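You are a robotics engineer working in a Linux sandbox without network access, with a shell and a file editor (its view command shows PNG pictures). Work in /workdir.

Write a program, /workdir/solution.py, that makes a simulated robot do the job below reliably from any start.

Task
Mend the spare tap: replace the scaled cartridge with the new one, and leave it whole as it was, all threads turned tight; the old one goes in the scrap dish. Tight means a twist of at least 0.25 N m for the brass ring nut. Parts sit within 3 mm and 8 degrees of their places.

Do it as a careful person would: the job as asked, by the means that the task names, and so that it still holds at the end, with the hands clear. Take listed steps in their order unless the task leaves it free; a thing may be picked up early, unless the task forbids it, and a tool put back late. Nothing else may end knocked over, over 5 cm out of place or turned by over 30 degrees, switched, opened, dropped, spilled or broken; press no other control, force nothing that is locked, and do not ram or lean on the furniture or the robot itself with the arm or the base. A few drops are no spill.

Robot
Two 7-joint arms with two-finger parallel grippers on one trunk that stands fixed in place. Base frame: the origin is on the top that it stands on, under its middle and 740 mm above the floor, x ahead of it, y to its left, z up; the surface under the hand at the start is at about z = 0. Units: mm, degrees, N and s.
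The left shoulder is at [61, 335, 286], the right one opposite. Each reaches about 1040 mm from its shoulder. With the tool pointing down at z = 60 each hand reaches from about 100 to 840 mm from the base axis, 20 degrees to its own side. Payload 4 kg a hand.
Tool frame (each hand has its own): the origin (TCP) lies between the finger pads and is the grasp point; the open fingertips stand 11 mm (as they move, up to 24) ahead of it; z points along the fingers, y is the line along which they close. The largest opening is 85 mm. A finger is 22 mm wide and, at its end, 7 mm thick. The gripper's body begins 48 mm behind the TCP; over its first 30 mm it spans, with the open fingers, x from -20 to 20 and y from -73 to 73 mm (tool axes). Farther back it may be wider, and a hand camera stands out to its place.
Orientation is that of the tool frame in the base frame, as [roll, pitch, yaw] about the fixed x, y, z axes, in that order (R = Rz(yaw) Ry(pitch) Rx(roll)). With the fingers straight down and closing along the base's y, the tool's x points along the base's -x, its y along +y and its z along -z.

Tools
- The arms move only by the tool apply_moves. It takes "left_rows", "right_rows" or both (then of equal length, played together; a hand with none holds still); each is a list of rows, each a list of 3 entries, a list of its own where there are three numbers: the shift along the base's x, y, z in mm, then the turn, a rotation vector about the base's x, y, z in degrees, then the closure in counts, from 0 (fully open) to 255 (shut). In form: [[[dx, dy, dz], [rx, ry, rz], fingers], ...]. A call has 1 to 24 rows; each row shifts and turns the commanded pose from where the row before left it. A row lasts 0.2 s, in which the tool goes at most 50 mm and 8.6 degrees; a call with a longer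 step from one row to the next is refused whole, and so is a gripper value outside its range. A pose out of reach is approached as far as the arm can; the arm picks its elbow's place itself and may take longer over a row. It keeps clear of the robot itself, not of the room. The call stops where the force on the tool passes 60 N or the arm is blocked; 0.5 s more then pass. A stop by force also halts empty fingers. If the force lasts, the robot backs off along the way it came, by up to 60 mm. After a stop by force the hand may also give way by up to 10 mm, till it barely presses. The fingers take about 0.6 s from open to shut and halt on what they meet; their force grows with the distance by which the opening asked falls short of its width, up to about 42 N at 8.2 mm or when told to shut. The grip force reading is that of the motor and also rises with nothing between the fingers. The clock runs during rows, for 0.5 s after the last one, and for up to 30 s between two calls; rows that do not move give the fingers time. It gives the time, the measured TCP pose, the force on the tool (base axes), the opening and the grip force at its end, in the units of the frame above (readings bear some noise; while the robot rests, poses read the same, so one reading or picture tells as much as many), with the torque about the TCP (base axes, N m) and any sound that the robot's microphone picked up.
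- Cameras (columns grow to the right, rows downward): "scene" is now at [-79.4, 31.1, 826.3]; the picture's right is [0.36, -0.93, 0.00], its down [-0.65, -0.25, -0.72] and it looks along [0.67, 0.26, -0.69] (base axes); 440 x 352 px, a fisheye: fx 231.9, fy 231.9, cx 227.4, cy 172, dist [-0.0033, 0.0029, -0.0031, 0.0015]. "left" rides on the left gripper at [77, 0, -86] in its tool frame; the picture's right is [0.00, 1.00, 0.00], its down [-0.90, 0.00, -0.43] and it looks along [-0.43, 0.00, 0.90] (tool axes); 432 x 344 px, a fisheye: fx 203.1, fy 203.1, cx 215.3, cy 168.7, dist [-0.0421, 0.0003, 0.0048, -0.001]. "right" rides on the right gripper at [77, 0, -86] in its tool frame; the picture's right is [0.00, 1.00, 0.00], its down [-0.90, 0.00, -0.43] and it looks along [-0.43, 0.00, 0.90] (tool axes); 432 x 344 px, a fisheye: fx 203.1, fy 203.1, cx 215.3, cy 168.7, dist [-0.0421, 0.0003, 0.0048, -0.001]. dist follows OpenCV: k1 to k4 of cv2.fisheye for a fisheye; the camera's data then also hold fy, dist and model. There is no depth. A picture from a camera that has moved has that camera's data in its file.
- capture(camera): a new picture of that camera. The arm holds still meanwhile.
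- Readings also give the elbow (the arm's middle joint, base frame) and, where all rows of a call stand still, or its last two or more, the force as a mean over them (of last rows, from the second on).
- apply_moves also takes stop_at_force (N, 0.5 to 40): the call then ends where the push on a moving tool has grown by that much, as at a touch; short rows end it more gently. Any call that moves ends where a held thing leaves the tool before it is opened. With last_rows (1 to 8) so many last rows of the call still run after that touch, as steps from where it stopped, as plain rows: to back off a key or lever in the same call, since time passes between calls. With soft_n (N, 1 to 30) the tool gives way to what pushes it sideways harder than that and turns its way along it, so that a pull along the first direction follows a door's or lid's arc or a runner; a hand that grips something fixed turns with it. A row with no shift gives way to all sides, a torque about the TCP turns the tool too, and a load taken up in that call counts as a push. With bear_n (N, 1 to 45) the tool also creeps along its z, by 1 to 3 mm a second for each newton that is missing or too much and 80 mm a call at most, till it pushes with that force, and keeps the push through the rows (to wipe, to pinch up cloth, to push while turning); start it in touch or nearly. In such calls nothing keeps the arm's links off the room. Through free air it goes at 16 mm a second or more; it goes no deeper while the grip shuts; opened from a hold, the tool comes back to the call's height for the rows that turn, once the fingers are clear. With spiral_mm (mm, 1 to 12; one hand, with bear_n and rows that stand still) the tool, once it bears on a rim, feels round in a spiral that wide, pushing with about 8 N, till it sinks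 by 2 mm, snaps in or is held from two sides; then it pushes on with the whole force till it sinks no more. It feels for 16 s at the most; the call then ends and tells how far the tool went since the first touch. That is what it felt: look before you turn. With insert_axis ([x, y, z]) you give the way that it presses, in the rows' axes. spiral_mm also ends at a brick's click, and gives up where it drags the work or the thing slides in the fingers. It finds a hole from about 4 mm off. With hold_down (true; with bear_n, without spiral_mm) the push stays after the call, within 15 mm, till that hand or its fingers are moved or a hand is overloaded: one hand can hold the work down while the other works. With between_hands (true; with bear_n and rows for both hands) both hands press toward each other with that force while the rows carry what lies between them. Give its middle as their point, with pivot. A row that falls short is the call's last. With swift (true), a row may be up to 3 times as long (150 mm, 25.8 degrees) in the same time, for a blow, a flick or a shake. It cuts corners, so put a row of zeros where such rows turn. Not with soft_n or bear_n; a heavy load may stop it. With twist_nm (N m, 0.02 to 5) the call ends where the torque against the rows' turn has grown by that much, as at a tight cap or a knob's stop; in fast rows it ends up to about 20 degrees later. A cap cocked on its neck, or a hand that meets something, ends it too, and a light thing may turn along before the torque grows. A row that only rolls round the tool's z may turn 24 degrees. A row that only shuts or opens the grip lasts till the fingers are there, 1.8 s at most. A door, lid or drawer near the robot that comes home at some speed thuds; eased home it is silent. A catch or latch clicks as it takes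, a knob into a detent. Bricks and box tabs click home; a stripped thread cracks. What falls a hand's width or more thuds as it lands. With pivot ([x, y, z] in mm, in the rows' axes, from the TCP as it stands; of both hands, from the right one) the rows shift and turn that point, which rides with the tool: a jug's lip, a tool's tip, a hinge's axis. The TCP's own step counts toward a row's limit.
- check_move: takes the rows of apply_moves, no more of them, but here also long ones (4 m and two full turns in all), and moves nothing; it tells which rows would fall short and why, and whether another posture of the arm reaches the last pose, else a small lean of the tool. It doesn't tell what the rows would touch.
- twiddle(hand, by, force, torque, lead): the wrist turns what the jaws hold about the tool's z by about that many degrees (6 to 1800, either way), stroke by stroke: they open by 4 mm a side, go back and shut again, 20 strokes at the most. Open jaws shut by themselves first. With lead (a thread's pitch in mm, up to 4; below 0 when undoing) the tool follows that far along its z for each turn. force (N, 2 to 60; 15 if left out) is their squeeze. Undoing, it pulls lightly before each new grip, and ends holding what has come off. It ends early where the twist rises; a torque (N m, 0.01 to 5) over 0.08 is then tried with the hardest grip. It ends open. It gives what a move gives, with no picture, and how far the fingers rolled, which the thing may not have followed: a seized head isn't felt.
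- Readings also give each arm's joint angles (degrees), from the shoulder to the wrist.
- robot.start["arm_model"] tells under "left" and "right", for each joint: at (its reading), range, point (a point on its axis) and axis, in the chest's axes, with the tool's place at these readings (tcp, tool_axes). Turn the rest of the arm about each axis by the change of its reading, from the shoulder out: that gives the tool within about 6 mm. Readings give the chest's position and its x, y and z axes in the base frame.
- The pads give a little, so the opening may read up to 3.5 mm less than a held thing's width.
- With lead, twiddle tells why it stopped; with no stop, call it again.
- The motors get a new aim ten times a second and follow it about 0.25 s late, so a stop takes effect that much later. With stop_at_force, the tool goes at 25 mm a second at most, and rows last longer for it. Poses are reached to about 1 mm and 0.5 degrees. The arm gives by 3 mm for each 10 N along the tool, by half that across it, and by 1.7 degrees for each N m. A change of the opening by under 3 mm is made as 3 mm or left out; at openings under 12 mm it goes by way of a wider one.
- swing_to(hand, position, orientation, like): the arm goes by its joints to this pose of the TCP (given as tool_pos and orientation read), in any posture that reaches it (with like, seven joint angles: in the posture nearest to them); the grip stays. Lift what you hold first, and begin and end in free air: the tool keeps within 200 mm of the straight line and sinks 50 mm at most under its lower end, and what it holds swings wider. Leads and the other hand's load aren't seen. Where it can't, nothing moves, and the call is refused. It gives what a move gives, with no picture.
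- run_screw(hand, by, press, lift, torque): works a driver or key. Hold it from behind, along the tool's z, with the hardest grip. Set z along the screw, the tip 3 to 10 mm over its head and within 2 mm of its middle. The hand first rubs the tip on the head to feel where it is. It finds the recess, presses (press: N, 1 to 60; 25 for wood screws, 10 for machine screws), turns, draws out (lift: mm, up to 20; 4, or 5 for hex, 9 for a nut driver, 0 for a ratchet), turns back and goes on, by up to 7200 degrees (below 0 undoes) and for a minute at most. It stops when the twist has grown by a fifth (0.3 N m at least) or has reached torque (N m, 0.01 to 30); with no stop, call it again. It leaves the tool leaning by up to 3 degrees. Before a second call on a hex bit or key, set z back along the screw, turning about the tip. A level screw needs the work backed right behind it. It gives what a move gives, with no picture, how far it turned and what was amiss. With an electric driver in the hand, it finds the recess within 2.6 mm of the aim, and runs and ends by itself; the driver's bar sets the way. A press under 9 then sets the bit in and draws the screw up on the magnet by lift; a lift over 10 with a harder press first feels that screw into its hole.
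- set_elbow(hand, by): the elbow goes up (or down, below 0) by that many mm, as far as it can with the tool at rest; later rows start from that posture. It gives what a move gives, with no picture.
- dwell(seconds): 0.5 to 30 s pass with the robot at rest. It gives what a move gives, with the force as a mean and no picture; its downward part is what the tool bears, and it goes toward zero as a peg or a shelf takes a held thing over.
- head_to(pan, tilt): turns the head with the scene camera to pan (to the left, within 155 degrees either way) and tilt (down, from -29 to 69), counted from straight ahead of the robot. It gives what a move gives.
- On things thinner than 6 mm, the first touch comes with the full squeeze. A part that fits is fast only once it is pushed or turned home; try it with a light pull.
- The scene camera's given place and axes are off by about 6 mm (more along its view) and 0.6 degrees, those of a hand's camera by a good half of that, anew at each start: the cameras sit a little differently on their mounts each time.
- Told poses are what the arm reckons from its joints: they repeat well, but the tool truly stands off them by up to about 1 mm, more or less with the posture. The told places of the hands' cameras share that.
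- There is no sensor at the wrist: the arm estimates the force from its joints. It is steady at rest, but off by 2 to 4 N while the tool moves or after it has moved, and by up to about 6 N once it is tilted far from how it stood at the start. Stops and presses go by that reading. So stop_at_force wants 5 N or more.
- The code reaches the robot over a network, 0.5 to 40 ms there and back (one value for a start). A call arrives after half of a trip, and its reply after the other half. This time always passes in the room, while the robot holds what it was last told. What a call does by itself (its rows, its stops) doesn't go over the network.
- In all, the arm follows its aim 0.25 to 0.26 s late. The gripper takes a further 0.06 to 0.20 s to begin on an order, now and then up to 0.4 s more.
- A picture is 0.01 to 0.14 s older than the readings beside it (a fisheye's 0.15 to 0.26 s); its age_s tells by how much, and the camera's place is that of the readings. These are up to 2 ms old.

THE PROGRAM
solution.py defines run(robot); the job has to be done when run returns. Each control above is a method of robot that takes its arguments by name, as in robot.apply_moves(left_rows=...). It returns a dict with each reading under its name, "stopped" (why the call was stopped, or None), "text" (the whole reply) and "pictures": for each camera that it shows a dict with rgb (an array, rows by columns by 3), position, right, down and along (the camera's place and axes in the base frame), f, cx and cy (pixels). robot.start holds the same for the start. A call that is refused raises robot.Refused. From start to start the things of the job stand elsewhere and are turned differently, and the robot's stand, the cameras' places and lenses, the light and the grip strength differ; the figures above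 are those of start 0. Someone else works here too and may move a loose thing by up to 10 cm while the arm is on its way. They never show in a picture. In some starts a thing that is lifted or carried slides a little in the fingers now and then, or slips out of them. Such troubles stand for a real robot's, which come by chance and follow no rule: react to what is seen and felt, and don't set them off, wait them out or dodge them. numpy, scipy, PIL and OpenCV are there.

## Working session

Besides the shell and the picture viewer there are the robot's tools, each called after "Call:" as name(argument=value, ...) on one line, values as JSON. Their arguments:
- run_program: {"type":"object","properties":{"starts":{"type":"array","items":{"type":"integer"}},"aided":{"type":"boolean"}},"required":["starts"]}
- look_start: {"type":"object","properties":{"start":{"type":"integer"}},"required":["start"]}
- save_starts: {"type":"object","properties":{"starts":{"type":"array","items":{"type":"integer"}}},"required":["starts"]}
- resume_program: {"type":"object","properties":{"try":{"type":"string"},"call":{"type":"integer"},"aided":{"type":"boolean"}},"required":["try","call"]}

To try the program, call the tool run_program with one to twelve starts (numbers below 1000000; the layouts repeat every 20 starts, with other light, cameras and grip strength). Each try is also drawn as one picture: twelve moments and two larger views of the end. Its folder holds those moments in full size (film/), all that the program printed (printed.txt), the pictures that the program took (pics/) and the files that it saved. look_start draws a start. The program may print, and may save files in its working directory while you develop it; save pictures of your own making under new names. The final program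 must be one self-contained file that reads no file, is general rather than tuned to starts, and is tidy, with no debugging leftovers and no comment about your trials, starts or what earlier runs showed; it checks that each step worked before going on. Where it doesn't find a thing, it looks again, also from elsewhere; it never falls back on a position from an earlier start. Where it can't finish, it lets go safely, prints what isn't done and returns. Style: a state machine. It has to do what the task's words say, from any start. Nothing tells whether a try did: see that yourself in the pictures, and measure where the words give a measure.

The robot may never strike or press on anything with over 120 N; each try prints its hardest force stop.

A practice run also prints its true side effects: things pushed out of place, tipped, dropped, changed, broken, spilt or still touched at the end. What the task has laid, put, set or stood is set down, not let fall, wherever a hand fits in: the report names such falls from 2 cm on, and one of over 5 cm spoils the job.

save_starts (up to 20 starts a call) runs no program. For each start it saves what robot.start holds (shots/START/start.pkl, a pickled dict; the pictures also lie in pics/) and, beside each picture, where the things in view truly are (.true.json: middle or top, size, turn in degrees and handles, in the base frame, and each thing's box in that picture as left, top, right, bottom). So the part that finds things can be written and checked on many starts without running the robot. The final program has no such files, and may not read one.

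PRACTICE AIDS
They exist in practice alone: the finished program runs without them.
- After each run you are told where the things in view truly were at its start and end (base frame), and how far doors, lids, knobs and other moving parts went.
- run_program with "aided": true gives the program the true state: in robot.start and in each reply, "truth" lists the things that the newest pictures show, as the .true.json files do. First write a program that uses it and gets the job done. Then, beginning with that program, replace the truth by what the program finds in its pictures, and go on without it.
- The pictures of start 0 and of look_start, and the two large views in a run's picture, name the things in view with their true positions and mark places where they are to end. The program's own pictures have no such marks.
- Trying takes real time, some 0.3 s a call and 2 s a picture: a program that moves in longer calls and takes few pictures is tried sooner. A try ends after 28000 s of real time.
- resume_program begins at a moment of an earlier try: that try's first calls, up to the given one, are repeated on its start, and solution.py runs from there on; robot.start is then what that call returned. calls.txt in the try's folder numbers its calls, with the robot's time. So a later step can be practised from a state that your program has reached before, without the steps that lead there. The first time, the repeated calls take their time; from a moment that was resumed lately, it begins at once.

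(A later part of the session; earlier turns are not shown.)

```bash
cd /workdir && cat src/d_parts.py src/e_room.py
```

```text
# ---------------------------------------------------------------- loose things

@dataclass(frozen=True)
class Part:
    name: str
    width: float    # of its round body
    length: float   # of that body
    height: float   # in all
    hold: float     # the TCP's height over its foot
    seat: float     # its foot's height in the whole tap
    entered: float  # with its foot below this height it has found its way on
    crown: float    # the height, in the whole tap, at which the fingertips meet it
    span: float     # their opening for that


HANDLE = Part("handle", 48, 24, 36, 25, 131, 142, 156, 14)
DOME = Part("dome cover", 52, 38, 38, 32, 92, 108, 128.5, 30)
NUT = Part("ring nut", 47, 26, 26, 25, 96, 110, 122, 30)
OLD = Part("scaled cartridge", 35, 40, 66, 49.5, 80, 96, 146, 0)
NEW = Part("new cartridge", 35, 40, 66, 44, 80, 96, 146, 0)

THREAD_PITCH, THREAD_LENGTH = 1.5, 4.5
LEVER_LENGTH, LEVER_WIDTH, LEVER_TOP = 93.0, 22.0, 167.0
LEVER_GRIP = np.array([80.0, 0.0, 18.0])    # from the middle of the hub
DISH_SIZE, DISH_RIM, DISH_FLOOR = (130.0, 110.0), 25.0, 4.0


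@dataclass
class Pose:
    """Where a part rests: the point under its body, its yaw, and its roll from upright about that yaw."""
    part: Part
    ground: np.ndarray
    yaw: float = 0.0
    roll: float = 0.0
    score: float = 1.0
    evidence: np.ndarray = None    # what the views so far say for each of its ways

    def ways(self):
        """The part in this place in each way that it may rest."""
        return [replace(self, roll=roll, yaw=float(yaw)) for roll in LOOKS[self.part].rolls
                for yaw in (range(0, 360, 15) if roll % 180 or self.part is HANDLE else [0])]

    @property
    def lying(self):
        return self.roll % 180 != 0

    @property
    def middle(self):
        return self.ground + UP * (self.part.width if self.lying else self.part.length) / 2

    @property
    def axes(self):
        propped = 0.0 if self.part is not HANDLE or self.roll == 0 else 9.0 if self.lying else -6.0
        return turn("z", self.yaw) @ turn("y", propped) @ turn("x", self.roll)

    @property
    def thickness(self):
        """What the jaws close on."""
        return self.part.length if self.lying and self.part is HANDLE else self.part.width

    @property
    def opening(self):
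        """How wide the jaws come down round it."""
        return min(self.thickness + 30, 85.0)

    @property
    def hold(self):
        """The TCP's height over the ground.  The old cartridge is taken low down, as its roll is hard to see."""
        return self.part.width / 2 + 10 if self.lying or self.part is OLD and self.ground[2] < OLD.seat else self.part.hold

    @property
    def top(self):
        return self.ground[2] + (self.part.width if self.lying else self.part.height)

    def grip(self, phi, tilt):
        """Where the TCP goes to hold the part with the tool at these angles."""
        depth = self.ground[2] + self.hold - self.middle[2]
        return self.middle - max(depth, fingertip(self.thickness) - 6 if tilt else 0) * tool_axes(phi, tilt)[:, 2]

    def matches(self, other):
        """Whether a grip that suits one pose suits the other."""
        turned = abs(wrap(self.yaw - other.yaw)) if self.lying or self.part is HANDLE else 0.0
        return self.roll == other.roll and turned < 20 and apart(self.ground, other.ground) < 12

    def points(self, local):
        """Points given from the part's foot in its own axes."""
        return self.middle + (local - UP * self.part.length / 2) @ self.axes.T


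@dataclass
class Dish:
    place: np.ndarray
    yaw: float


def find_dish(views):
    """The red dish, or None."""
    red = table_layer(views, "red", DISH_RIM - 5)
    score, middle, yaw = find_rectangle(red, 1.0 - red, DISH_SIZE, 9.0)
    return Dish(at(middle, DISH_FLOOR), yaw) if score > 0.35 else None


def holds_something(view, dish):
    """Whether a patch of the dish's floor is covered."""
    points = TABLE.points(DISH_FLOOR + 12)[TABLE.box(dish.place, dish.yaw, np.array(DISH_SIZE) - 40)]
    return (view.read(view.red, points) < 0.3).sum() * TABLE.cell ** 2 > 400


def ring(radius, z):
    return np.array([radius * heading(angle) + z * UP for angle in range(0, 360, 12)])


def lathe(*profile):
    """Points on a turned surface, from its (radius, height) profile going up the outside, with their normals."""
    points, normals = [], []
    for (r0, z0), (r1, z1) in zip(profile, profile[1:]):
        points += [ring(r0, z0), ring(r1, z1)]
        normals += [ring(z1 - z0, r0 - r1) / np.hypot(r1 - r0, z1 - z0)] * 2
    return np.concatenate(points), np.concatenate(normals)


@dataclass
class Looks:
    """What tells a part in a picture."""
    colour: str         # a colour class of View
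    rolls: tuple        # the ways it can come to rest
    body: tuple         # from lathe
    extras: tuple = ()  # more convex pieces in that colour
    holes: tuple = ()   # convex pieces that may show any colour
    mark: tuple = ()    # a layer of View, points where it is high and points where it is low
    marked: tuple = ()  # the rolls in which the mark shows
    mirror: bool = False


LEVER = np.array([(x, y, z + rise) for x, z in ((22, 15), (LEVER_LENGTH, 30)) for y in (-11, 11) for rise in (0, 5)], float)
HUB = lathe((0, 0), (24, 0), (24, 18), (22, 21), (14, 23), (0, 24))
CAP = lathe((0, 0), (26, 0), (26, 27), (23, 33), (13, 38))
CARTRIDGE = lathe((0, 0), (17.5, 0), (17.5, 40), (0, 40))
STEM = (np.vstack([ring(12, 40), ring(12, 48)]), np.vstack([ring(4.5, 48), ring(4.5, 66)]))
RED_DOT, BLUE_DOT = (ring(0.8, 23.3) + [0, side, 0] for side in (-4, 4))
LOOKS = {
    HANDLE: Looks("grey", (0, 90, 180, 270), HUB, (LEVER,), (), ("ruddy", RED_DOT, BLUE_DOT), (0,), True),
    DOME: Looks("grey", (0, 90, 180), CAP, (), (ring(14, 38),), ("shade", ring(16, 37), ring(10, 38)), (0, 180), True),
    NUT: Looks("brass", (0, 90, 180), lathe((0, 0), (23.5, 0), (23.5, 26), (0, 26)), (), (ring(13.5, 26),),
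               ("shade", ring(15, 26), ring(10, 26)), (0, 180)),
    OLD: Looks("mottled", (0, 90), CARTRIDGE, STEM),
    NEW: Looks("blue", (0, 90), CARTRIDGE, (), STEM, ("grey", np.vstack([ring(7, 46), ring(2, 57)])[::2], ring(15, 30)), (0, 90)),
}


class Patch:
    """A piece of a picture laid on a level plane, where a part's outline is tried against its colour."""

    LEVEL, RADIUS, CELL, RIM = 20.0, 135.0, 1.25, 11.0
    TRUST = 0.15    # the most that earlier knowledge adds to a score

    def __init__(self, view, part, middle, hidden):
        self.view, self.looks = view, LOOKS[part]
        self.grid = Grid(middle - self.RADIUS, middle + self.RADIUS, self.CELL)
        points = self.grid.points(self.LEVEL)
        seen = view.shows(points) & ~hidden[TABLE.index(points)]
        colour = view.read(getattr(view, self.looks.colour), points)
        self.shown, self.inside, self.outside = (np.where(seen, colour, np.float32(unseen)) for unseen in (0, 0.65, 0.15))

    def paint(self, pieces, rim=0.0):
        """A mask of what these convex pieces cover, and of a rim round them."""
        eye, mask = self.view.place, np.zeros(self.inside.shape, np.uint8)
        for piece in pieces:
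            flat = eye + (piece - eye) * ((self.LEVEL - eye[2]) / (piece[:, 2:] - eye[2]))
            hull = cv2.convexHull(np.rint((flat[:, :2] - self.grid.low)[:, ::-1] * 16 / self.CELL).astype(np.int32))
            cv2.fillConvexPoly(mask, hull, 1, cv2.LINE_8, 4)
            if rim:
                cv2.polylines(mask, [hull], True, 1, int(2 * rim / self.CELL), cv2.LINE_8, 4)
        return mask

    def cover(self, pose):
        """Masks of where the part would show its colour in this pose, and of its surroundings."""
        looks = self.looks
        body = pose.points(looks.body[0])
        if looks.mirror:    # where chrome mirrors the table it looks like the table
            normals, rays = looks.body[1] @ pose.axes.T, body - self.view.place
            facing = (rays * normals).sum(axis=1)
            upward = rays[:, 2] - 2 * facing * normals[:, 2] > -0.25 * np.linalg.norm(rays, axis=1)
            body = body[(facing < 0) & (upward | (looks.body[1][:, 2] < -0.9))]
        pieces = [body] + [pose.points(piece) for piece in looks.extras]
        cover, holes = self.paint(pieces), self.paint([pose.points(piece) for piece in looks.holes])
        return cover if pose.lying else cover & ~holes, self.paint(pieces, self.RIM) & ~cover & ~holes

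    def score(self, pose):
        """How well this pose explains the picture, from 0 to 1."""
        cover, around = self.cover(pose)
        marked = 0.4
        if pose.roll in self.looks.marked:
            layer, *spots = self.looks.mark
            high, low = self.view.read(getattr(self.view, layer), pose.points(np.array(spots)))
            marked = float(np.tanh(np.maximum(high - low, 0) / 0.4).mean())
        outline = cv2.mean(self.inside, cover)[0] * (1 - cv2.mean(self.outside, around)[0]) ** 2
        return outline * ramp(cv2.mean(self.shown, cover)[0], 0.05, 0.35) * (0.7 + 0.3 * marked)

    def refine(self, pose, steps, spin=0.0):
        """Shift the pose while its score grows, and turn it by spin degrees for each mm of a step."""
        best = self.score(pose)
        moves = [(heading(angle), 0.0) for angle in range(0, 360, 90)]
        if spin and (pose.lying or pose.part is HANDLE):
            moves += [(np.zeros(3), spin), (np.zeros(3), -spin)]
        for step in steps:
            for _ in range(4):
                tries = [replace(pose, ground=pose.ground + step * shift, yaw=pose.yaw + step * turned) for shift, turned in moves]
                scores = [self.score(other) for other in tries]
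                if max(scores) <= best:
                    break
                best, pose = max(scores), tries[np.argmax(scores)]
        return replace(pose, score=best)

    def sight(self, seed, expected):
        """The pose near the seed that best suits this picture and, if it lies as expected, what was known before."""
        poses = [self.refine(way, (5, 2.5)) for way in seed.ways()]
        bonus = np.zeros(len(poses))
        if expected:
            known = expected.evidence
            if known is None:
                known = np.array([expected.matches(way) for way in expected.ways()], float)
            bonus = np.maximum(self.TRUST + 0.8 * (known - known.max()), 0)
            bonus *= [apart(pose.ground, expected.ground) < 12 for pose in poses]
        evidence = bonus + [pose.score for pose in poses]
        best = self.refine(poses[evidence.argmax()], (2.5, 1.2, 0.6), 2.0)
        return replace(best, score=best.score + bonus[evidence.argmax()], evidence=evidence)


def blobs(view, part, hidden, within):
    """Places on the table where the part's colour stands out from what is around it."""
    points = TABLE.points(Patch.LEVEL)
    colour = view.read(getattr(view, LOOKS[part].colour), points) * (view.shows(points) & ~hidden)
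    spread = part.width / 4 / TABLE.cell
    peak = (blur(colour, 1.2 * spread) - 1.5 * blur(colour, 3 * spread)) * within
    for _ in range(4):
        cell = np.unravel_index(peak.argmax(), peak.shape)
        if peak[cell] < 0.03:
            return
        yield points[cell]
        peak[TABLE.disc(points[cell], 30)] = 0


def find_poses(view, part, hidden, within, floor, expected=None):
    """The poses of a part that the picture may show, with their scores.

    hidden, within and floor are layers on TABLE: what something else covers in this view,
    where to look, and how high a part would rest.
    """
    seeds = [expected] if expected else []
    for blob in blobs(view, part, hidden, within):
        rise = floor[TABLE.index(blob)] + part.width / 2 - Patch.LEVEL
        ground = at(blob + (view.place - blob) * rise / (view.place[2] - Patch.LEVEL), floor[TABLE.index(blob)])
        if not expected or apart(ground, expected.ground) > 10:
            seeds.append(Pose(part, ground))
    return [Patch(view, part, seed.ground, hidden).sight(seed, expected) for seed in seeds]


def changed(view, before):
    """The cells of TABLE near which two views from the same place differ."""
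    points = TABLE.points(Patch.LEVEL)
    steps = [view.read(getattr(view, name), points) - before.read(getattr(before, name), points)
             for name in ("shade", "ruddy", "sallow")]
    change = sum(np.abs(step - blur(step, 10)) for step in steps)
    return blur(change, 2.5) > 0.1

# ---------------------------------------------------------------- room for the hand

SHOULDER = np.array([61.0, -335.0, 286.0])
MIRROR = np.array([1.0, -1.0, 1.0])
WRIST_BACK, WRIST_NEAR, WRIST_FAR = 310.0, 270.0, 700.0
ROLL_RANGE = 140.0
TRAVEL, WALL = 215.0, 900.0
LEAFLET_WIDTH, LEAFLET_TOP = 420.0, 265.0


def outward(place):
    return np.degrees(np.arctan2(place[..., 1] - SHOULDER[1], place[..., 0] - SHOULDER[0]))


def unwound(phi, place):
    """The same direction, counted as the wrist can roll to it at this place."""
    return outward(place) + wrap(phi - outward(place))


def in_reach(places, phi, tilt=0.0):
    wrist = places - WRIST_BACK * tool_axes(phi, tilt)[:, 2]
    span = np.linalg.norm(wrist - SHOULDER, axis=-1)
    return (span > WRIST_NEAR) & (span < WRIST_FAR) & (np.abs(wrap(phi - outward(wrist))) < ROLL_RANGE)


def hand_points(opening):
    """Points on the outside of the gripper, its camera and the wrist, in tool axes."""
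    half, tip = opening / 2, fingertip(opening - 25)
    rings = [(11, half, tip), (11, half + 9, tip), (11, half + 16, -10), (20, half + 31, -35), (20, 73, -60)]
    points = [(sx * x, sy * y, z) for x, y, z in rings for sx in (-1, 1) for sy in (-1, 1)]
    points += [(x, y, -78) for x in (55, 80, 108) for y in (-25, 0, 25)]
    points += [(*(55 * heading(angle)[:2]), z) for z in range(-80, -380, -30) for angle in range(0, 360, 45)]
    return np.array(points, float)


def bare_in(view):
    """Which cells of TABLE this view shows, and which of them look like the wood around them."""
    points = TABLE.points(0)
    seen = view.shows(points)
    wood = (view.read(view.wood, points) > 0.5) & seen
    ruddy = view.read(view.ruddy, points)
    usual = ruddy
    for _ in range(2):
        weight = (wood & (ruddy > usual - 0.04)).astype(np.float32)
        usual = blur(ruddy * weight, 20) / (blur(weight, 20) + 1e-4)
    bare = wood & (ruddy > usual - 0.075)
    return seen, morph(bare | ~seen, cv2.MORPH_ERODE, 12) & seen


def morph(cells, operation, size):
    return cv2.morphologyEx(cells.astype(np.uint8), operation, np.ones((int(size / TABLE.cell) | 1,) * 2, np.uint8)) > 0


def distance_from(cells):
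    return np.minimum(cv2.distanceTransform((~cells).astype(np.uint8), cv2.DIST_L2, 5), 100) * TABLE.cell


def leaflet_height(views, bare, tap):
    """How high the leaflet stands on each cell of TABLE.  It is a printed tent that faces the robot."""
    plate = TABLE.box(tap.plate_middle(), tap.yaw, np.array(PLATE_SIZE) + 30)
    printed = morph(morph((table_layer(views, "teal", 0) > 0.5) & ~plate, cv2.MORPH_OPEN, 20), cv2.MORPH_DILATE, 200)
    score, middle, yaw = find_rectangle(printed & ~bare & ~plate, bare | plate, (80.0, LEAFLET_WIDTH), 10.0)
    if score < 0.25:
        return np.zeros(bare.shape)
    depth, side = np.moveaxis((TABLE.xy - middle[:2]) @ turn("z", wrap(2 * yaw) / 2)[:2, :2], 2, 0)
    return np.where((depth > -50) & (np.abs(side) < LEAFLET_WIDTH / 2 + 20), np.minimum(30 + 2.8 * (depth + 50), LEAFLET_TOP), 0)


class Table:
    """Where the table is bare, where a part would rest on a board, and how high the scenery stands.

    All beyond the table's edges is taken for a wall.
    """

    def __init__(self, views, tap):
        seen, bare = np.sum([bare_in(view) for view in views], axis=0)
        self.bare = morph(cv2.medianBlur((bare >= np.maximum(0.5 * seen, 1)).astype(np.uint8), 3), cv2.MORPH_OPEN, 20)
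        self.floor = PLATE_TOP * (morph(morph(~self.bare, cv2.MORPH_OPEN, 64), cv2.MORPH_DILATE, 24) & ~self.bare)
        self.height = leaflet_height(views, self.bare, tap)
        inside = np.pad(np.outer(self.bare.sum(axis=1) > 20, self.bare.sum(axis=0) > 12)[1:-1, 1:-1], 1)
        self.height[morph(~inside, cv2.MORPH_DILATE, 48)] = WALL
        for column in (SHOULDER, SHOULDER * MIRROR, np.array([-20.0, 0.0])):
            self.height[TABLE.box(column, 0, (130, 130))] = WALL


class Room:
    """How high things stand on the table, and how far the hand keeps from them."""

    LEVELS = np.array([0.0, 12.0, 22.0, 45.0, 75.0, 110.0, 150.0, 200.0, 270.0])

    def __init__(self, table, tap, dish, poses):
        self.height = np.maximum(table.height, 20.0 * ~table.bare)
        for pose in poses:
            part = pose.part
            self.add_box(pose.points(UP * part.height / 2), pose.yaw,
                         (part.width, part.height if pose.lying else part.width), max(part.height, part.width) + 8)
            if part is HANDLE:
                self.add_box(pose.ground + LEVER_LENGTH / 2 * heading(pose.yaw), pose.yaw, (LEVER_LENGTH, 24), 36)
        self.tap, self.screens = tap, self.height.copy()
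        self.add_box(tap.plate_middle(), tap.yaw, PLATE_SIZE, PLATE_TOP)
        self.add_box(tap.place + 70 * heading(tap.yaw), tap.yaw, (140, 38), 98)
        self.add_box(tap.place, tap.yaw, (58, 58), 148)
        self.add_box(dish.place, dish.yaw, DISH_SIZE, DISH_RIM)
        self.gaps = np.dstack([distance_from(self.height > level) for level in self.LEVELS])

    def add_box(self, middle, yaw, size, height):
        inside = TABLE.box(middle, yaw, size)
        self.height[inside] = np.maximum(self.height[inside], height)

    def hidden_from(self, eye, clear=None):
        """The cells of TABLE on which something stands between this eye and a loose part.

        Round a place known to be clear, only the tap counts.
        """
        points = TABLE.points(Patch.LEVEL)
        hidden = np.zeros(points.shape[:2], bool)
        for z in np.arange(36.0, min(eye[2] - 20, 270), 10.0):
            hidden |= self.screens[TABLE.index(points + (eye - points) * (z - Patch.LEVEL) / (eye[2] - Patch.LEVEL))] >= z
        if clear is not None:
            hidden &= ~TABLE.disc(clear, 30)
        return hidden | self.tap.hides(eye, points)

    def gap(self, points):
        """The least level distance of these points from what stands as high as they do."""
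        level = np.maximum(np.searchsorted(self.LEVELS, points[..., 2]) - 1, 0)
        return self.gaps[(*TABLE.index(points), level)].min(axis=-1)

    def hand_gap(self, places, phi, tilt, opening):
        """That distance for the hand at these places; below zero where the arm does not reach them."""
        gap = self.gap(places[..., None, :] + hand_points(opening) @ tool_axes(phi, tilt).T)
        above = places * [1, 1, 0] + TRAVEL * UP
        return np.where(in_reach(places, phi, tilt) & in_reach(above, phi, tilt), np.minimum(gap, 35.0), -100.0)

    def free_spots(self, pose, facing, tilts, near):
        """Places on the table to set a held part down, each with a phi, the best first.

        The part's yaw is phi + facing.  The hand needs room there at each of the
        tilts, and room to take the part up again from above.
        """
        part = pose.part
        spots = TABLE.points(0)[::3, ::3].reshape(-1, 3)
        around = self.gap(spots[:, None]) - part.width / 2
        spots, around = spots[around > 12], around[around > 12]
        way = near + np.linspace(0, 1, 12)[:, None] * (spots[:, None] - near)
        detour = np.minimum(self.gap(way * [1, 1, 0] + 160 * UP) - 45, 25)
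        worth = np.minimum(around, 55) + detour - 0.04 * np.linalg.norm((spots - near)[:, :2], axis=1)
        worth -= 0.3 * np.maximum(330 - np.linalg.norm((spots - SHOULDER * MIRROR)[:, :2], axis=1), 0)
        worth -= 0.25 * np.maximum(SHOULDER[1] - spots[:, 1], 0)
        grips, choices = spots + pose.hold * UP, []
        for phi in np.arange(0.0, 360.0, 15.0):
            again = [phi + facing + 180] if part is HANDLE else [phi] if pose.lying else [phi, phi + 90]
            room = np.min([self.hand_gap(grips, phi, tilt, part.width + 16) for tilt in tilts]
                          + [self.hand_gap(grips, side, 0, part.width + 30) for side in again], axis=0)
            if part is HANDLE:
                lever = np.array([50.0, 75.0, 100.0])[:, None] * heading(phi + facing)
                room = np.minimum(room, self.gap(spots[:, None] + lever) - 12)
            total = worth + 2 * room - 0.03 * np.abs(wrap(again[0] - outward(spots)))
            choices += [(total[i], spots[i], phi) for i in np.argsort(-total)[:40:8] if room[i] > (8 if any(tilts) else 3)]
        return [(spot, phi) for _, spot, phi in sorted(choices, key=lambda choice: -choice[0])]
```

```bash
cd /workdir && cat src/f_hand.py
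```

```text
# ---------------------------------------------------------------- the hands

STILL = (np.zeros(3), np.zeros(3))
WALL_SIDE, ELBOW_OUT = -150.0, -400.0    # the y from which on the hand minds its elbow, and the elbow is raised
HOME, HOME_JOINTS = np.array([350.0, -135.0, 440.0]), [34, 6, 0, 76, 0, 98, 146]


def hand_state(reply, side):
    axes = Rotation.from_euler("xyz", reply[side + "_orientation"], degrees=True).as_matrix()
    return np.array(reply[side + "_tool_pos"], float), axes, reply[side + "_grip_width"]


def leg(start, end, count):
    """Even (shift, turn) steps from one (place, phi, tilt) to another."""
    frames = [tool_axes(*angles) for angles in np.linspace(start[1:], end[1:], count + 1)]
    return [((end[0] - start[0]) / count, Rotation.from_matrix(after @ before.T).as_rotvec(degrees=True))
            for before, after in zip(frames, frames[1:])]


class Hand:
    """One arm: it moves, grips, feels and looks."""

    def __init__(self, robot, side):
        self.robot, self.side = robot, side
        self.mount = np.zeros(6)
        self.closure = 0
        self.loaded = False
        self.tilt = 0.0
        place, wrist = np.array(robot.start[side + "_tool_pos"]), robot.start[side + "_joint angles"][6]
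        self.phi = outward(place) + wrist if side == "right" else -outward(place * MIRROR) - wrist
        self.take_in(robot.start)

    def take_in(self, reply):
        self.place, self.axes, self.opening = hand_state(reply, self.side)
        if self.axes[2, 2] < -0.3:
            self.phi += wrap(bearing(self.axes[:, 1]) + 90 - self.phi)
        self.twist, self.elbow = reply[self.side + "_ft_torque"][2], reply[self.side + "_elbow"]

    def rows(self, steps):
        return {self.side + "_rows": [[shift.tolist(), spin.tolist(), self.closure] for shift, spin in steps]}

    def play(self, steps, **guard):
        """Run (shift, turn) steps.  Tells whether a guard stopped them."""
        while steps:
            count = 24 if guard else self.mind_elbow(steps[:24])
            batch, steps = steps[:count], steps[count:]
            reply = self.robot.apply_moves(**self.rows(batch), **guard)
            self.phi += sum(spin[2] for _, spin in batch) / 2
            self.take_in(reply)
            stopped = reply["stopped"] or ""
            if self.loaded and (self.opening < 4 or "left the tool" in stopped):
                self.loaded = False
                raise Trouble("the part slipped out of the fingers")
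            if "left the tool" in stopped:
                done = re.search(r"row (\d+)", stopped)
                steps = batch[max(int(done[1]), 1) if done else 1:] + steps
            elif stopped and not guard:
                raise Trouble(f"the arm was stopped: {stopped}")
            elif stopped:
                return True
        return False

    def mind_elbow(self, steps):
        """Keep the elbow off the wall on the right.  Tells how many of these steps may be run at a time."""
        if self.place[1] + min(sum(shift[1] for shift, _ in steps), 0) > WALL_SIDE:
            return len(steps)
        if self.elbow[1] < ELBOW_OUT and any(shift.any() or spin.any() for shift, spin in steps):
            with suppress(self.robot.Refused):
                self.take_in(self.robot.set_elbow(hand=self.side, by=300))
        return 5

    def reaches(self, *poses):
        """Whether the arm can pass these (place, phi, tilt) one after the other."""
        poses = [(self.place, self.phi, self.tilt), *poses]
        steps = [step for start, end in zip(poses, poses[1:]) for step in leg(start, end, 3)]
        return "fall short" not in self.robot.check_move(**self.rows(steps))["text"]

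    def rest(self, rows=2, **guard):
        return self.play([STILL] * rows, **guard)

    def slide(self, shift, step=10.0, settle=2, **guard):
        count = int(np.ceil(np.linalg.norm(shift) / step))
        return self.play([(shift / count, np.zeros(3))] * count + [STILL] * settle, **guard)

    def nudge(self, rise, step=4.0, **guard):
        return self.slide(rise * UP, step, 0, **guard)

    def roll(self, angle, step=8.0, **guard):
        """Turn about the tool's own axis; positive is anticlockwise as seen from the wrist."""
        count = max(1, int(np.ceil(abs(angle) / step)))
        axis = UP if self.tilt == 0 else -self.axes[:, 2]
        return self.play([(np.zeros(3), axis * angle / count)] * count, **guard)

    def go(self, place, phi=None, tilt=None, step=40.0, settle=2):
        """Go straight to a pose, from free air."""
        phi = self.phi if phi is None else phi
        self.tilt = self.tilt if tilt is None else tilt
        for _ in range(2):
            start = (self.place, self.phi, np.degrees(np.arctan2(-self.axes[:, 2] @ heading(self.phi), -self.axes[2, 2])))
            askew = Rotation.from_matrix(tool_axes(*start[1:]) @ self.axes.T).as_rotvec(degrees=True)
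            swing = np.hypot(phi - self.phi, self.tilt - start[2]) + np.linalg.norm(askew)
            count = int(np.ceil(max(np.linalg.norm(place - self.place) / step, swing / 7.5, 1)))
            spread = min(int(np.linalg.norm(askew)) + 1, count)
            self.play([(shift, spin + askew / spread * (k < spread))
                       for k, (shift, spin) in enumerate(leg(start, (place, phi, self.tilt), count))] + [STILL] * settle)
            self.phi = phi + wrap(self.phi - phi) if self.tilt > -70 else phi
            if np.linalg.norm(place - self.place) < 8:
                return
        raise Trouble("the arm cannot reach its aim")

    def go_home(self):
        """Swing high over the table into the posture from which all of it is best reached."""
        place, phi = (HOME, 180.0) if self.side == "right" else (HOME * MIRROR, -180.0)
        self.rise(350)
        with suppress(self.robot.Refused):
            reply = self.robot.swing_to(hand=self.side, position=place.tolist(), orientation=[180, 0, 180], like=HOME_JOINTS)
            self.phi, self.tilt = phi, 0.0
            self.take_in(reply)

    def rise(self, z=TRAVEL):
        if self.place[2] < z - 3:
            self.go(at(self.place, z), step=25.0, settle=0)

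    def travel(self, place, phi, tilt=0.0):
        """Go to a pose over the top of everything on the table, upright where the arm's reach allows."""
        self.rise()
        above, phi = at(place, max(place[2], TRAVEL)), unwound(phi, place)
        if self.tilt and in_reach(self.place, self.phi):
            self.go(self.place, tilt=0.0, settle=0)
        if tilt and in_reach(above, phi):
            self.go(above, phi, 0.0, settle=0)
        self.go(above, phi, tilt)
        if place[2] < TRAVEL:
            self.go(place, step=25.0)

    def lower(self, z, step=2.0, force=6.0):
        """Go down to z, or until something holds the hand up there.  Tells whether it did."""
        last = np.inf
        while self.place[2] > z + 0.5:
            if not self.nudge(z - self.place[2], step, stop_at_force=force):
                return False
            if self.place[2] > last - 1.5:
                return True
            last = self.place[2]
        return last < np.inf

    def open(self, width):
        self.loaded = False
        self.closure = int(np.clip(round(3 * (85.1 - width)), 0, 255))
        self.rest(1)

    def grip(self, width, more=2.2):
        """Shut the fingers.  Tells whether they met something of this width, or up to so much more."""
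        self.closure = 255
        self.rest(1)
        return -3.0 < self.opening - width < more

    def look(self):
        picture = self.robot.capture(camera=self.side)["pictures"][self.side]
        return View(picture, (self.place, self.axes, self.opening), self.mount)
```

```bash
cd /workdir && sed -n 1,330p src/g_job.py
```

```text
# ---------------------------------------------------------------- the job

FITTED, PERCHED, HELD, SCRAPPED, LOST = "in the tap", "loose on the tap", "in the hand", "in the dish", "not found"
TAKE_DOWN, REBUILD = [HANDLE, DOME, NUT, OLD], [NEW, NUT, DOME, HANDLE]
LEFT_REST = np.array([280.0, 540.0, 400.0])
HANDOVER, LEFTWARD = np.array([390.0, -140.0, 350.0]), heading(90)
LOOKOUTS = [((250, 0, 350), 170), ((330, 190, 330), 170), ((330, -230, 350), 120), ((330, 0, 330), 10)]
SURE, LIKELY = 0.55, 0.33    # scores of a sighting
QUARTER_TURN = (35.0, -55.0)    # tilts that turn what points at the camera's side upward
NECK_CLEARED = 128.5    # the TCP's height at which shut fingertips pass over the tap's neck
TIGHT = 0.3    # N m
MOST_TROUBLES, MOST_STEPS = 10, 200


class Job:
    """The state machine.  Each state is a method that returns the next one."""

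    def __init__(self, robot):
        self.robot = robot
        self.hand, self.helper = Hand(robot, "right"), Hand(robot, "left")
        self.where = {HANDLE: FITTED, DOME: FITTED, NUT: FITTED, OLD: FITTED, NEW: LOST}    # or a Pose on the table
        self.part = None
        self.held, self.facing, self.held_tilt = None, 180.0, 0.0
        self.table, self.tap, self.dish = None, None, None
        self.views, self.surveyed = [], {}
        self.mistaken = []    # poses that a nearer look did not bear out
        self.helper_roll = None    # while the left hand is out
        self.troubles = Counter()
        self.misses = 0    # troubles since something was last lifted

    def run(self):
        state = self.clear_view
        for _ in range(MOST_STEPS):
            try:
                state = state()
            except (Trouble, self.robot.Refused) as trouble:
                print(f"{state.__name__} ({self.part.name if self.part else 'table'}): {trouble}")
                self.troubles[self.stage()] += 1
                self.misses += 1
                if self.troubles[self.stage()] > MOST_TROUBLES:
                    break
                state = self.recover
            if state is None:
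                return
        self.give_up()

    def stage(self):
        return self.part, self.where[OLD] is SCRAPPED

    def due(self):
        """The part to be moved next, or None when all are where they belong."""
        if self.where[OLD] is not SCRAPPED:
            return next((part for part in TAKE_DOWN if self.where[part] is FITTED), OLD)
        return next((part for part in REBUILD if self.where[part] is not FITTED), None)

    # ------------------------------------------------------------ states

    def clear_view(self):
        """Note what the start shows, and take the left arm out of the way."""
        start = self.robot.start
        self.views = [View(start["pictures"]["scene"])]
        self.views += [View(start["pictures"][side], hand_state(start, side)) for side in ("left", "right")]
        self.helper.go_home()
        self.helper.go(LEFT_REST, -90.0)
        self.hand.go_home()
        return self.survey

    def survey(self):
        """Look over the table, and find the tap and the dish."""
        for lookout in LOOKOUTS:
            self.look_out(lookout)
            self.surveyed[lookout] = self.hand.look()
        views = list(self.surveyed.values())
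        self.tap, self.dish = find_tap(views), find_dish(views)
        if not (self.tap and self.dish):
            raise Trouble("the tap and the dish are not both to be seen")
        return self.calibrate

    def calibrate(self):
        """Look at the tap from several sides, to learn how the camera sits on the hand."""
        views, middle = [], self.tap.plate_middle()
        for z, side in ((330, 90), (330, -30), (TRAVEL, -80), (TRAVEL, 10), (TRAVEL, 100)):
            self.hand.travel(at(middle, z), outward(middle) + side)
            views.append(self.hand.look())
            rough = find_tap(views) or self.tap
            rough = max((rough, rough.reversed()), key=lambda tap: dot_contrast(views, tap))
            middle = rough.place
        tap, mount = fit_tap(views, rough, np.zeros(6))
        if tap is None or any(fit is not None and apart(fit.place, tap.place) > 1.5
                              for fit, _ in (fit_tap([view], tap) for view in views)):
            raise Trouble("the views of the tap do not agree")
        self.tap, self.hand.mount = tap, mount
        for view in self.surveyed.values():
            view.remount(mount)
        self.table = Table([*self.views, *self.surveyed.values(), *views[:2]], tap)
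        return self.choose

    def choose(self):
        """Pick the next step from where the parts are."""
        for self.part, where in self.where.items():
            if where is LOST or where is PERCHED:
                return self.search if where is LOST else self.pick_off
        self.part = self.due()
        if self.part is None:
            return self.finish
        return self.take_off if self.where[self.part] is FITTED else self.fetch

    def search(self):
        """Look over the table for a part whose place is not known."""
        hand, part = self.hand, self.part
        handled = self.held is not None and self.held.part is part
        hunch = handled * (SURE if apart(hand.place, self.tap.place) < 40 else LIKELY + 0.02)
        seen = [self.doubted(Pose(part, self.tap.place, score=hunch))]
        hand.open(85)
        for lookout in sorted(LOOKOUTS, key=lambda lookout: apart(lookout[0], hand.place)):
            self.look_out(lookout)
            view = hand.look()
            seen += self.sightings(view, (self.table.height < 60) & (part is NEW or changed(view, self.surveyed[lookout])))
            best = max(seen, key=lambda pose: pose.score)
            if best.score > SURE:
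                break
        if best.score < LIKELY:
            raise Trouble("it is not to be seen")
        self.where[part] = PERCHED if best is seen[0] else best
        return self.fetch if handled and best is not seen[0] else self.choose

    def take_off(self):
        """Lift the uppermost part off the tap."""
        hand, part = self.hand, self.part
        hand.open(part.width + 24)
        self.over_tap(part.seat + part.height + 32, self.tap.yaw + 180)
        if hand.lower(part.seat + part.hold, 5.0, 7.0):
            raise Trouble("the fingers cannot get round it")
        self.check_tap()
        hand.go(at(self.tap.place, part.seat + part.hold))
        if not hand.grip(part.width):
            raise Trouble("the fingers did not close on it")
        self.where[part] = PERCHED
        if part is NUT:
            self.unscrew(0.0)
        return self.draw_off()

    def pick_off(self):
        """Take a part that is loose on the tap, however it sits there."""
        hand, part = self.hand, self.part
        hand.open(85)
        self.over_tap(TRAVEL - 10, self.tap.yaw + 180)
        phi, low = hand.phi, max(part.seat + part.hold, NECK_CLEARED)
        quarter = 90.0 if phi < outward(self.tap.place) else -90.0
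        least = 9.0 if part in (OLD, NEW) else part.width    # more than the fingers would meet without it
        for z, side in ((low, 0), (low, quarter), (low + 12, 0), (low + 24, quarter)):
            hand.go(at(self.tap.place, TRAVEL - 10), phi + side)
            if not hand.lower(z, 5.0, 7.0) and hand.grip(least, 70 - least):
                break
            hand.open(85)
        else:
            self.lose(Pose(part, self.tap.place), "it is not on the tap")
        if part is NUT and not self.follows_pull():
            self.unscrew(THREAD_LENGTH)
        return self.draw_off()

    def draw_off(self):
        if self.hand.nudge(16, 3.0, stop_at_force=22):
            raise Trouble("it does not come off")
        self.lift(Pose(self.part, at(self.tap.place, self.part.seat), self.tap.yaw))
        return self.scrap if self.part is OLD else self.park

    def park(self):
        """Set the held part down on a free place of the table."""
        self.put_down()
        self.hand.rise()
        return self.choose

    def scrap(self):
        """Set the old cartridge down in the dish."""
        hand = self.hand
        for z in (TRAVEL, TRAVEL, 125, 125):
            spot, phi, tilt = self.dish_spot()
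            if z == TRAVEL:
                hand.travel(at(spot, z), phi, tilt)
            else:
                hand.go(at(spot, z), unwound(phi, spot), tilt)
            was, self.dish = self.dish, find_dish([hand.look()]) or self.seek(lambda view: find_dish([view]), "dish")
            if z < TRAVEL and apart(was.place, self.dish.place) < 10:
                break
        else:
            raise Trouble("the dish does not stay in its place")
        self.set_down(spot + self.held.hold * UP)
        hand.rise()
        if not holds_something(hand.look(), self.dish):
            raise Trouble("it is not in the dish")
        self.where[OLD] = SCRAPPED
        return self.choose

    def fetch(self):
        """Take a loose part up from the table."""
        hand, part = self.hand, self.part
        for _ in range(5):
            planned = self.where[part]
            phi, tilt, second = self.plan_grip(planned)
            hand.open(planned.opening)
            hand.travel(at(planned.ground, TRAVEL), phi, tilt)
            for z in (planned.top + 45, None):
                pose = self.locate(planned)
                if not pose.matches(planned):
                    break
                if part is HANDLE or pose.lying:
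                    phi += wrap(pose.yaw - planned.yaw)
                planned, grip = pose, pose.grip(phi, tilt)
                hand.go(at(grip, z or hand.place[2]), unwound(phi, grip))
            else:
                if not hand.lower(grip[2], 5.0, 7.0) and not self.has_moved(pose):
                    return self.take_up(pose, second)
            hand.rise()
        self.lose(planned, "the fingers cannot get round it")

    def take_up(self, pose, second):
        hand, part = self.hand, self.part
        gripped = hand.grip(pose.thickness, 35 if part is OLD else 2.2)
        if gripped and second:
            hand.open(part.width + 16)
            hand.roll(second, 15.0)
            gripped = hand.grip(part.width)
        if not gripped:
            self.lose(pose, "the fingers did not close on it")
        self.lift(pose)
        if part is OLD:
            return self.scrap
        if pose.roll and part is not HANDLE:
            return self.stand_up
        if pose.roll and second is not None:
            return self.hand_over
        return self.offer if second is not None and part is self.due() else self.park

    def stand_up(self):
        """Turn a round part a quarter toward upright: take it leaning one way, to set it down leaning the other."""
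        hand, part = self.hand, self.part
        away = self.held.lying and self.held.axes[:, 2] @ heading(self.held.yaw - self.facing) < 0
        first, last = QUARTER_TURN[::-1] if away else QUARTER_TURN
        pose = self.put_down(0.0, first)
        hand.go(pose.grip(hand.phi, first), tilt=first)
        if not hand.grip(part.width):
            raise Trouble("the fingers did not close on it")
        self.lift(Pose(part, pose.ground, hand.phi + 90, pose.roll - 90), last)
        return self.park

    def hand_over(self):
        """Let the left hand take the handle by its lever and roll it upright."""
        hand, helper, pose = self.hand, self.helper, self.held
        hand.travel(HANDOVER, -90.0, -np.degrees(np.arcsin(pose.axes[2, 0])))
        middle = hand.place + hand.axes[:, 2] * (pose.grip(0, 0) - pose.middle)[2]
        lever = middle + turn("z", 90) @ turn("x", pose.roll) @ LEVER_GRIP
        helper.open(55)
        self.helper_roll = 0.0
        helper.go(lever + 70 * LEFTWARD, -90.0, -90.0)
        self.roll_helper(pose.roll)
        helper.slide(-70 * LEFTWARD)
        if not helper.grip(LEVER_WIDTH):
            raise Trouble("the left hand misses the lever")
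        hand.open(78)
        hand.go(hand.place + 60 * UP, tilt=0.0)
        self.roll_helper(0.0)
        return self.take_back

    def take_back(self):
        """Take the upright handle from the left hand."""
        hand, helper = self.hand, self.helper
        helper.rest(1)
        if helper.opening < 4:
            raise Trouble("it slipped out of the left hand")
        grip = helper.place - turn("z", 90) @ LEVER_GRIP + (HANDLE.hold - HANDLE.length / 2) * UP
        hand.open(78)
        hand.go(grip + 60 * UP, -90.0, 0.0)
        if hand.lower(grip[2], 5.0, 7.0) or not hand.grip(HANDLE.width):
            raise Trouble("the fingers cannot take it back")
        self.lift(Pose(HANDLE, np.zeros(3), 90.0))
        self.dismiss_helper()
        return self.park

    def offer(self):
        """Lower the held part onto the tap until it rests there."""
        hand, part = self.hand, self.part
        over = (104 if part is NEW else 146) + part.hold + 12
        self.over_tap(over, self.tap.yaw - self.facing if part is HANDLE else self.tap.yaw + 180)
        hand.go(at(self.tap.place, hand.place[2] - 6))
        hand.lower(part.seat + part.hold - 4)
        if hand.place[2] - part.hold > part.entered:
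            hand.rest(4, bear_n=8, spiral_mm=6)
        if hand.place[2] - part.hold > part.entered:
            raise Trouble("it does not go on")
        hand.open(part.width + 14)
        self.where[part] = PERCHED
        return self.screw if part is NUT else self.straighten if part is HANDLE else self.press

    def straighten(self):
        """Bring the lever over the spout, by shutting the fingers on it there."""
        hand = self.hand
        hand.open(85)
        hand.go(at(hand.place, LEVER_TOP + 28))
        self.check_tap()
        lever = self.tap.place + 70 * heading(self.tap.yaw)
        hand.go(at(lever, hand.place[2]), unwound(self.tap.yaw + 180, lever))
        if hand.lower(LEVER_TOP + 3, 5.0, 7.0) or not hand.grip(LEVER_WIDTH):
            raise Trouble("the lever is not over the spout")
        hand.open(LEVER_WIDTH + 16)
        hand.go(at(lever, LEVER_TOP + 32), settle=0)
        hand.go(at(self.tap.place, hand.place[2]), settle=0)
        return self.press

    def screw(self):
        """Run the nut down its thread and tighten it."""
        hand = self.hand
        turned, seated = 0.0, False
        for _ in range(14):
            self.regrip_nut(max(THREAD_LENGTH - THREAD_PITCH * turned / 360, 0), 90)
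            before = hand.phi
            if seated:
                twists = []
                for _ in range(7):
                    hand.roll(-6, 2.0)
                    twists.append(hand.twist)
                if np.mean(twists[1:]) > TIGHT:
                    hand.open(NUT.width + 14)
                    return self.press
            hand.nudge(-1.5)
            stopped = hand.roll(outward(self.tap.place) - 90 - hand.phi, twist_nm=0.4)
            turned += before - hand.phi
            seated = stopped or THREAD_PITCH * turned / 360 > THREAD_LENGTH
        raise Trouble("it does not get tight")
```

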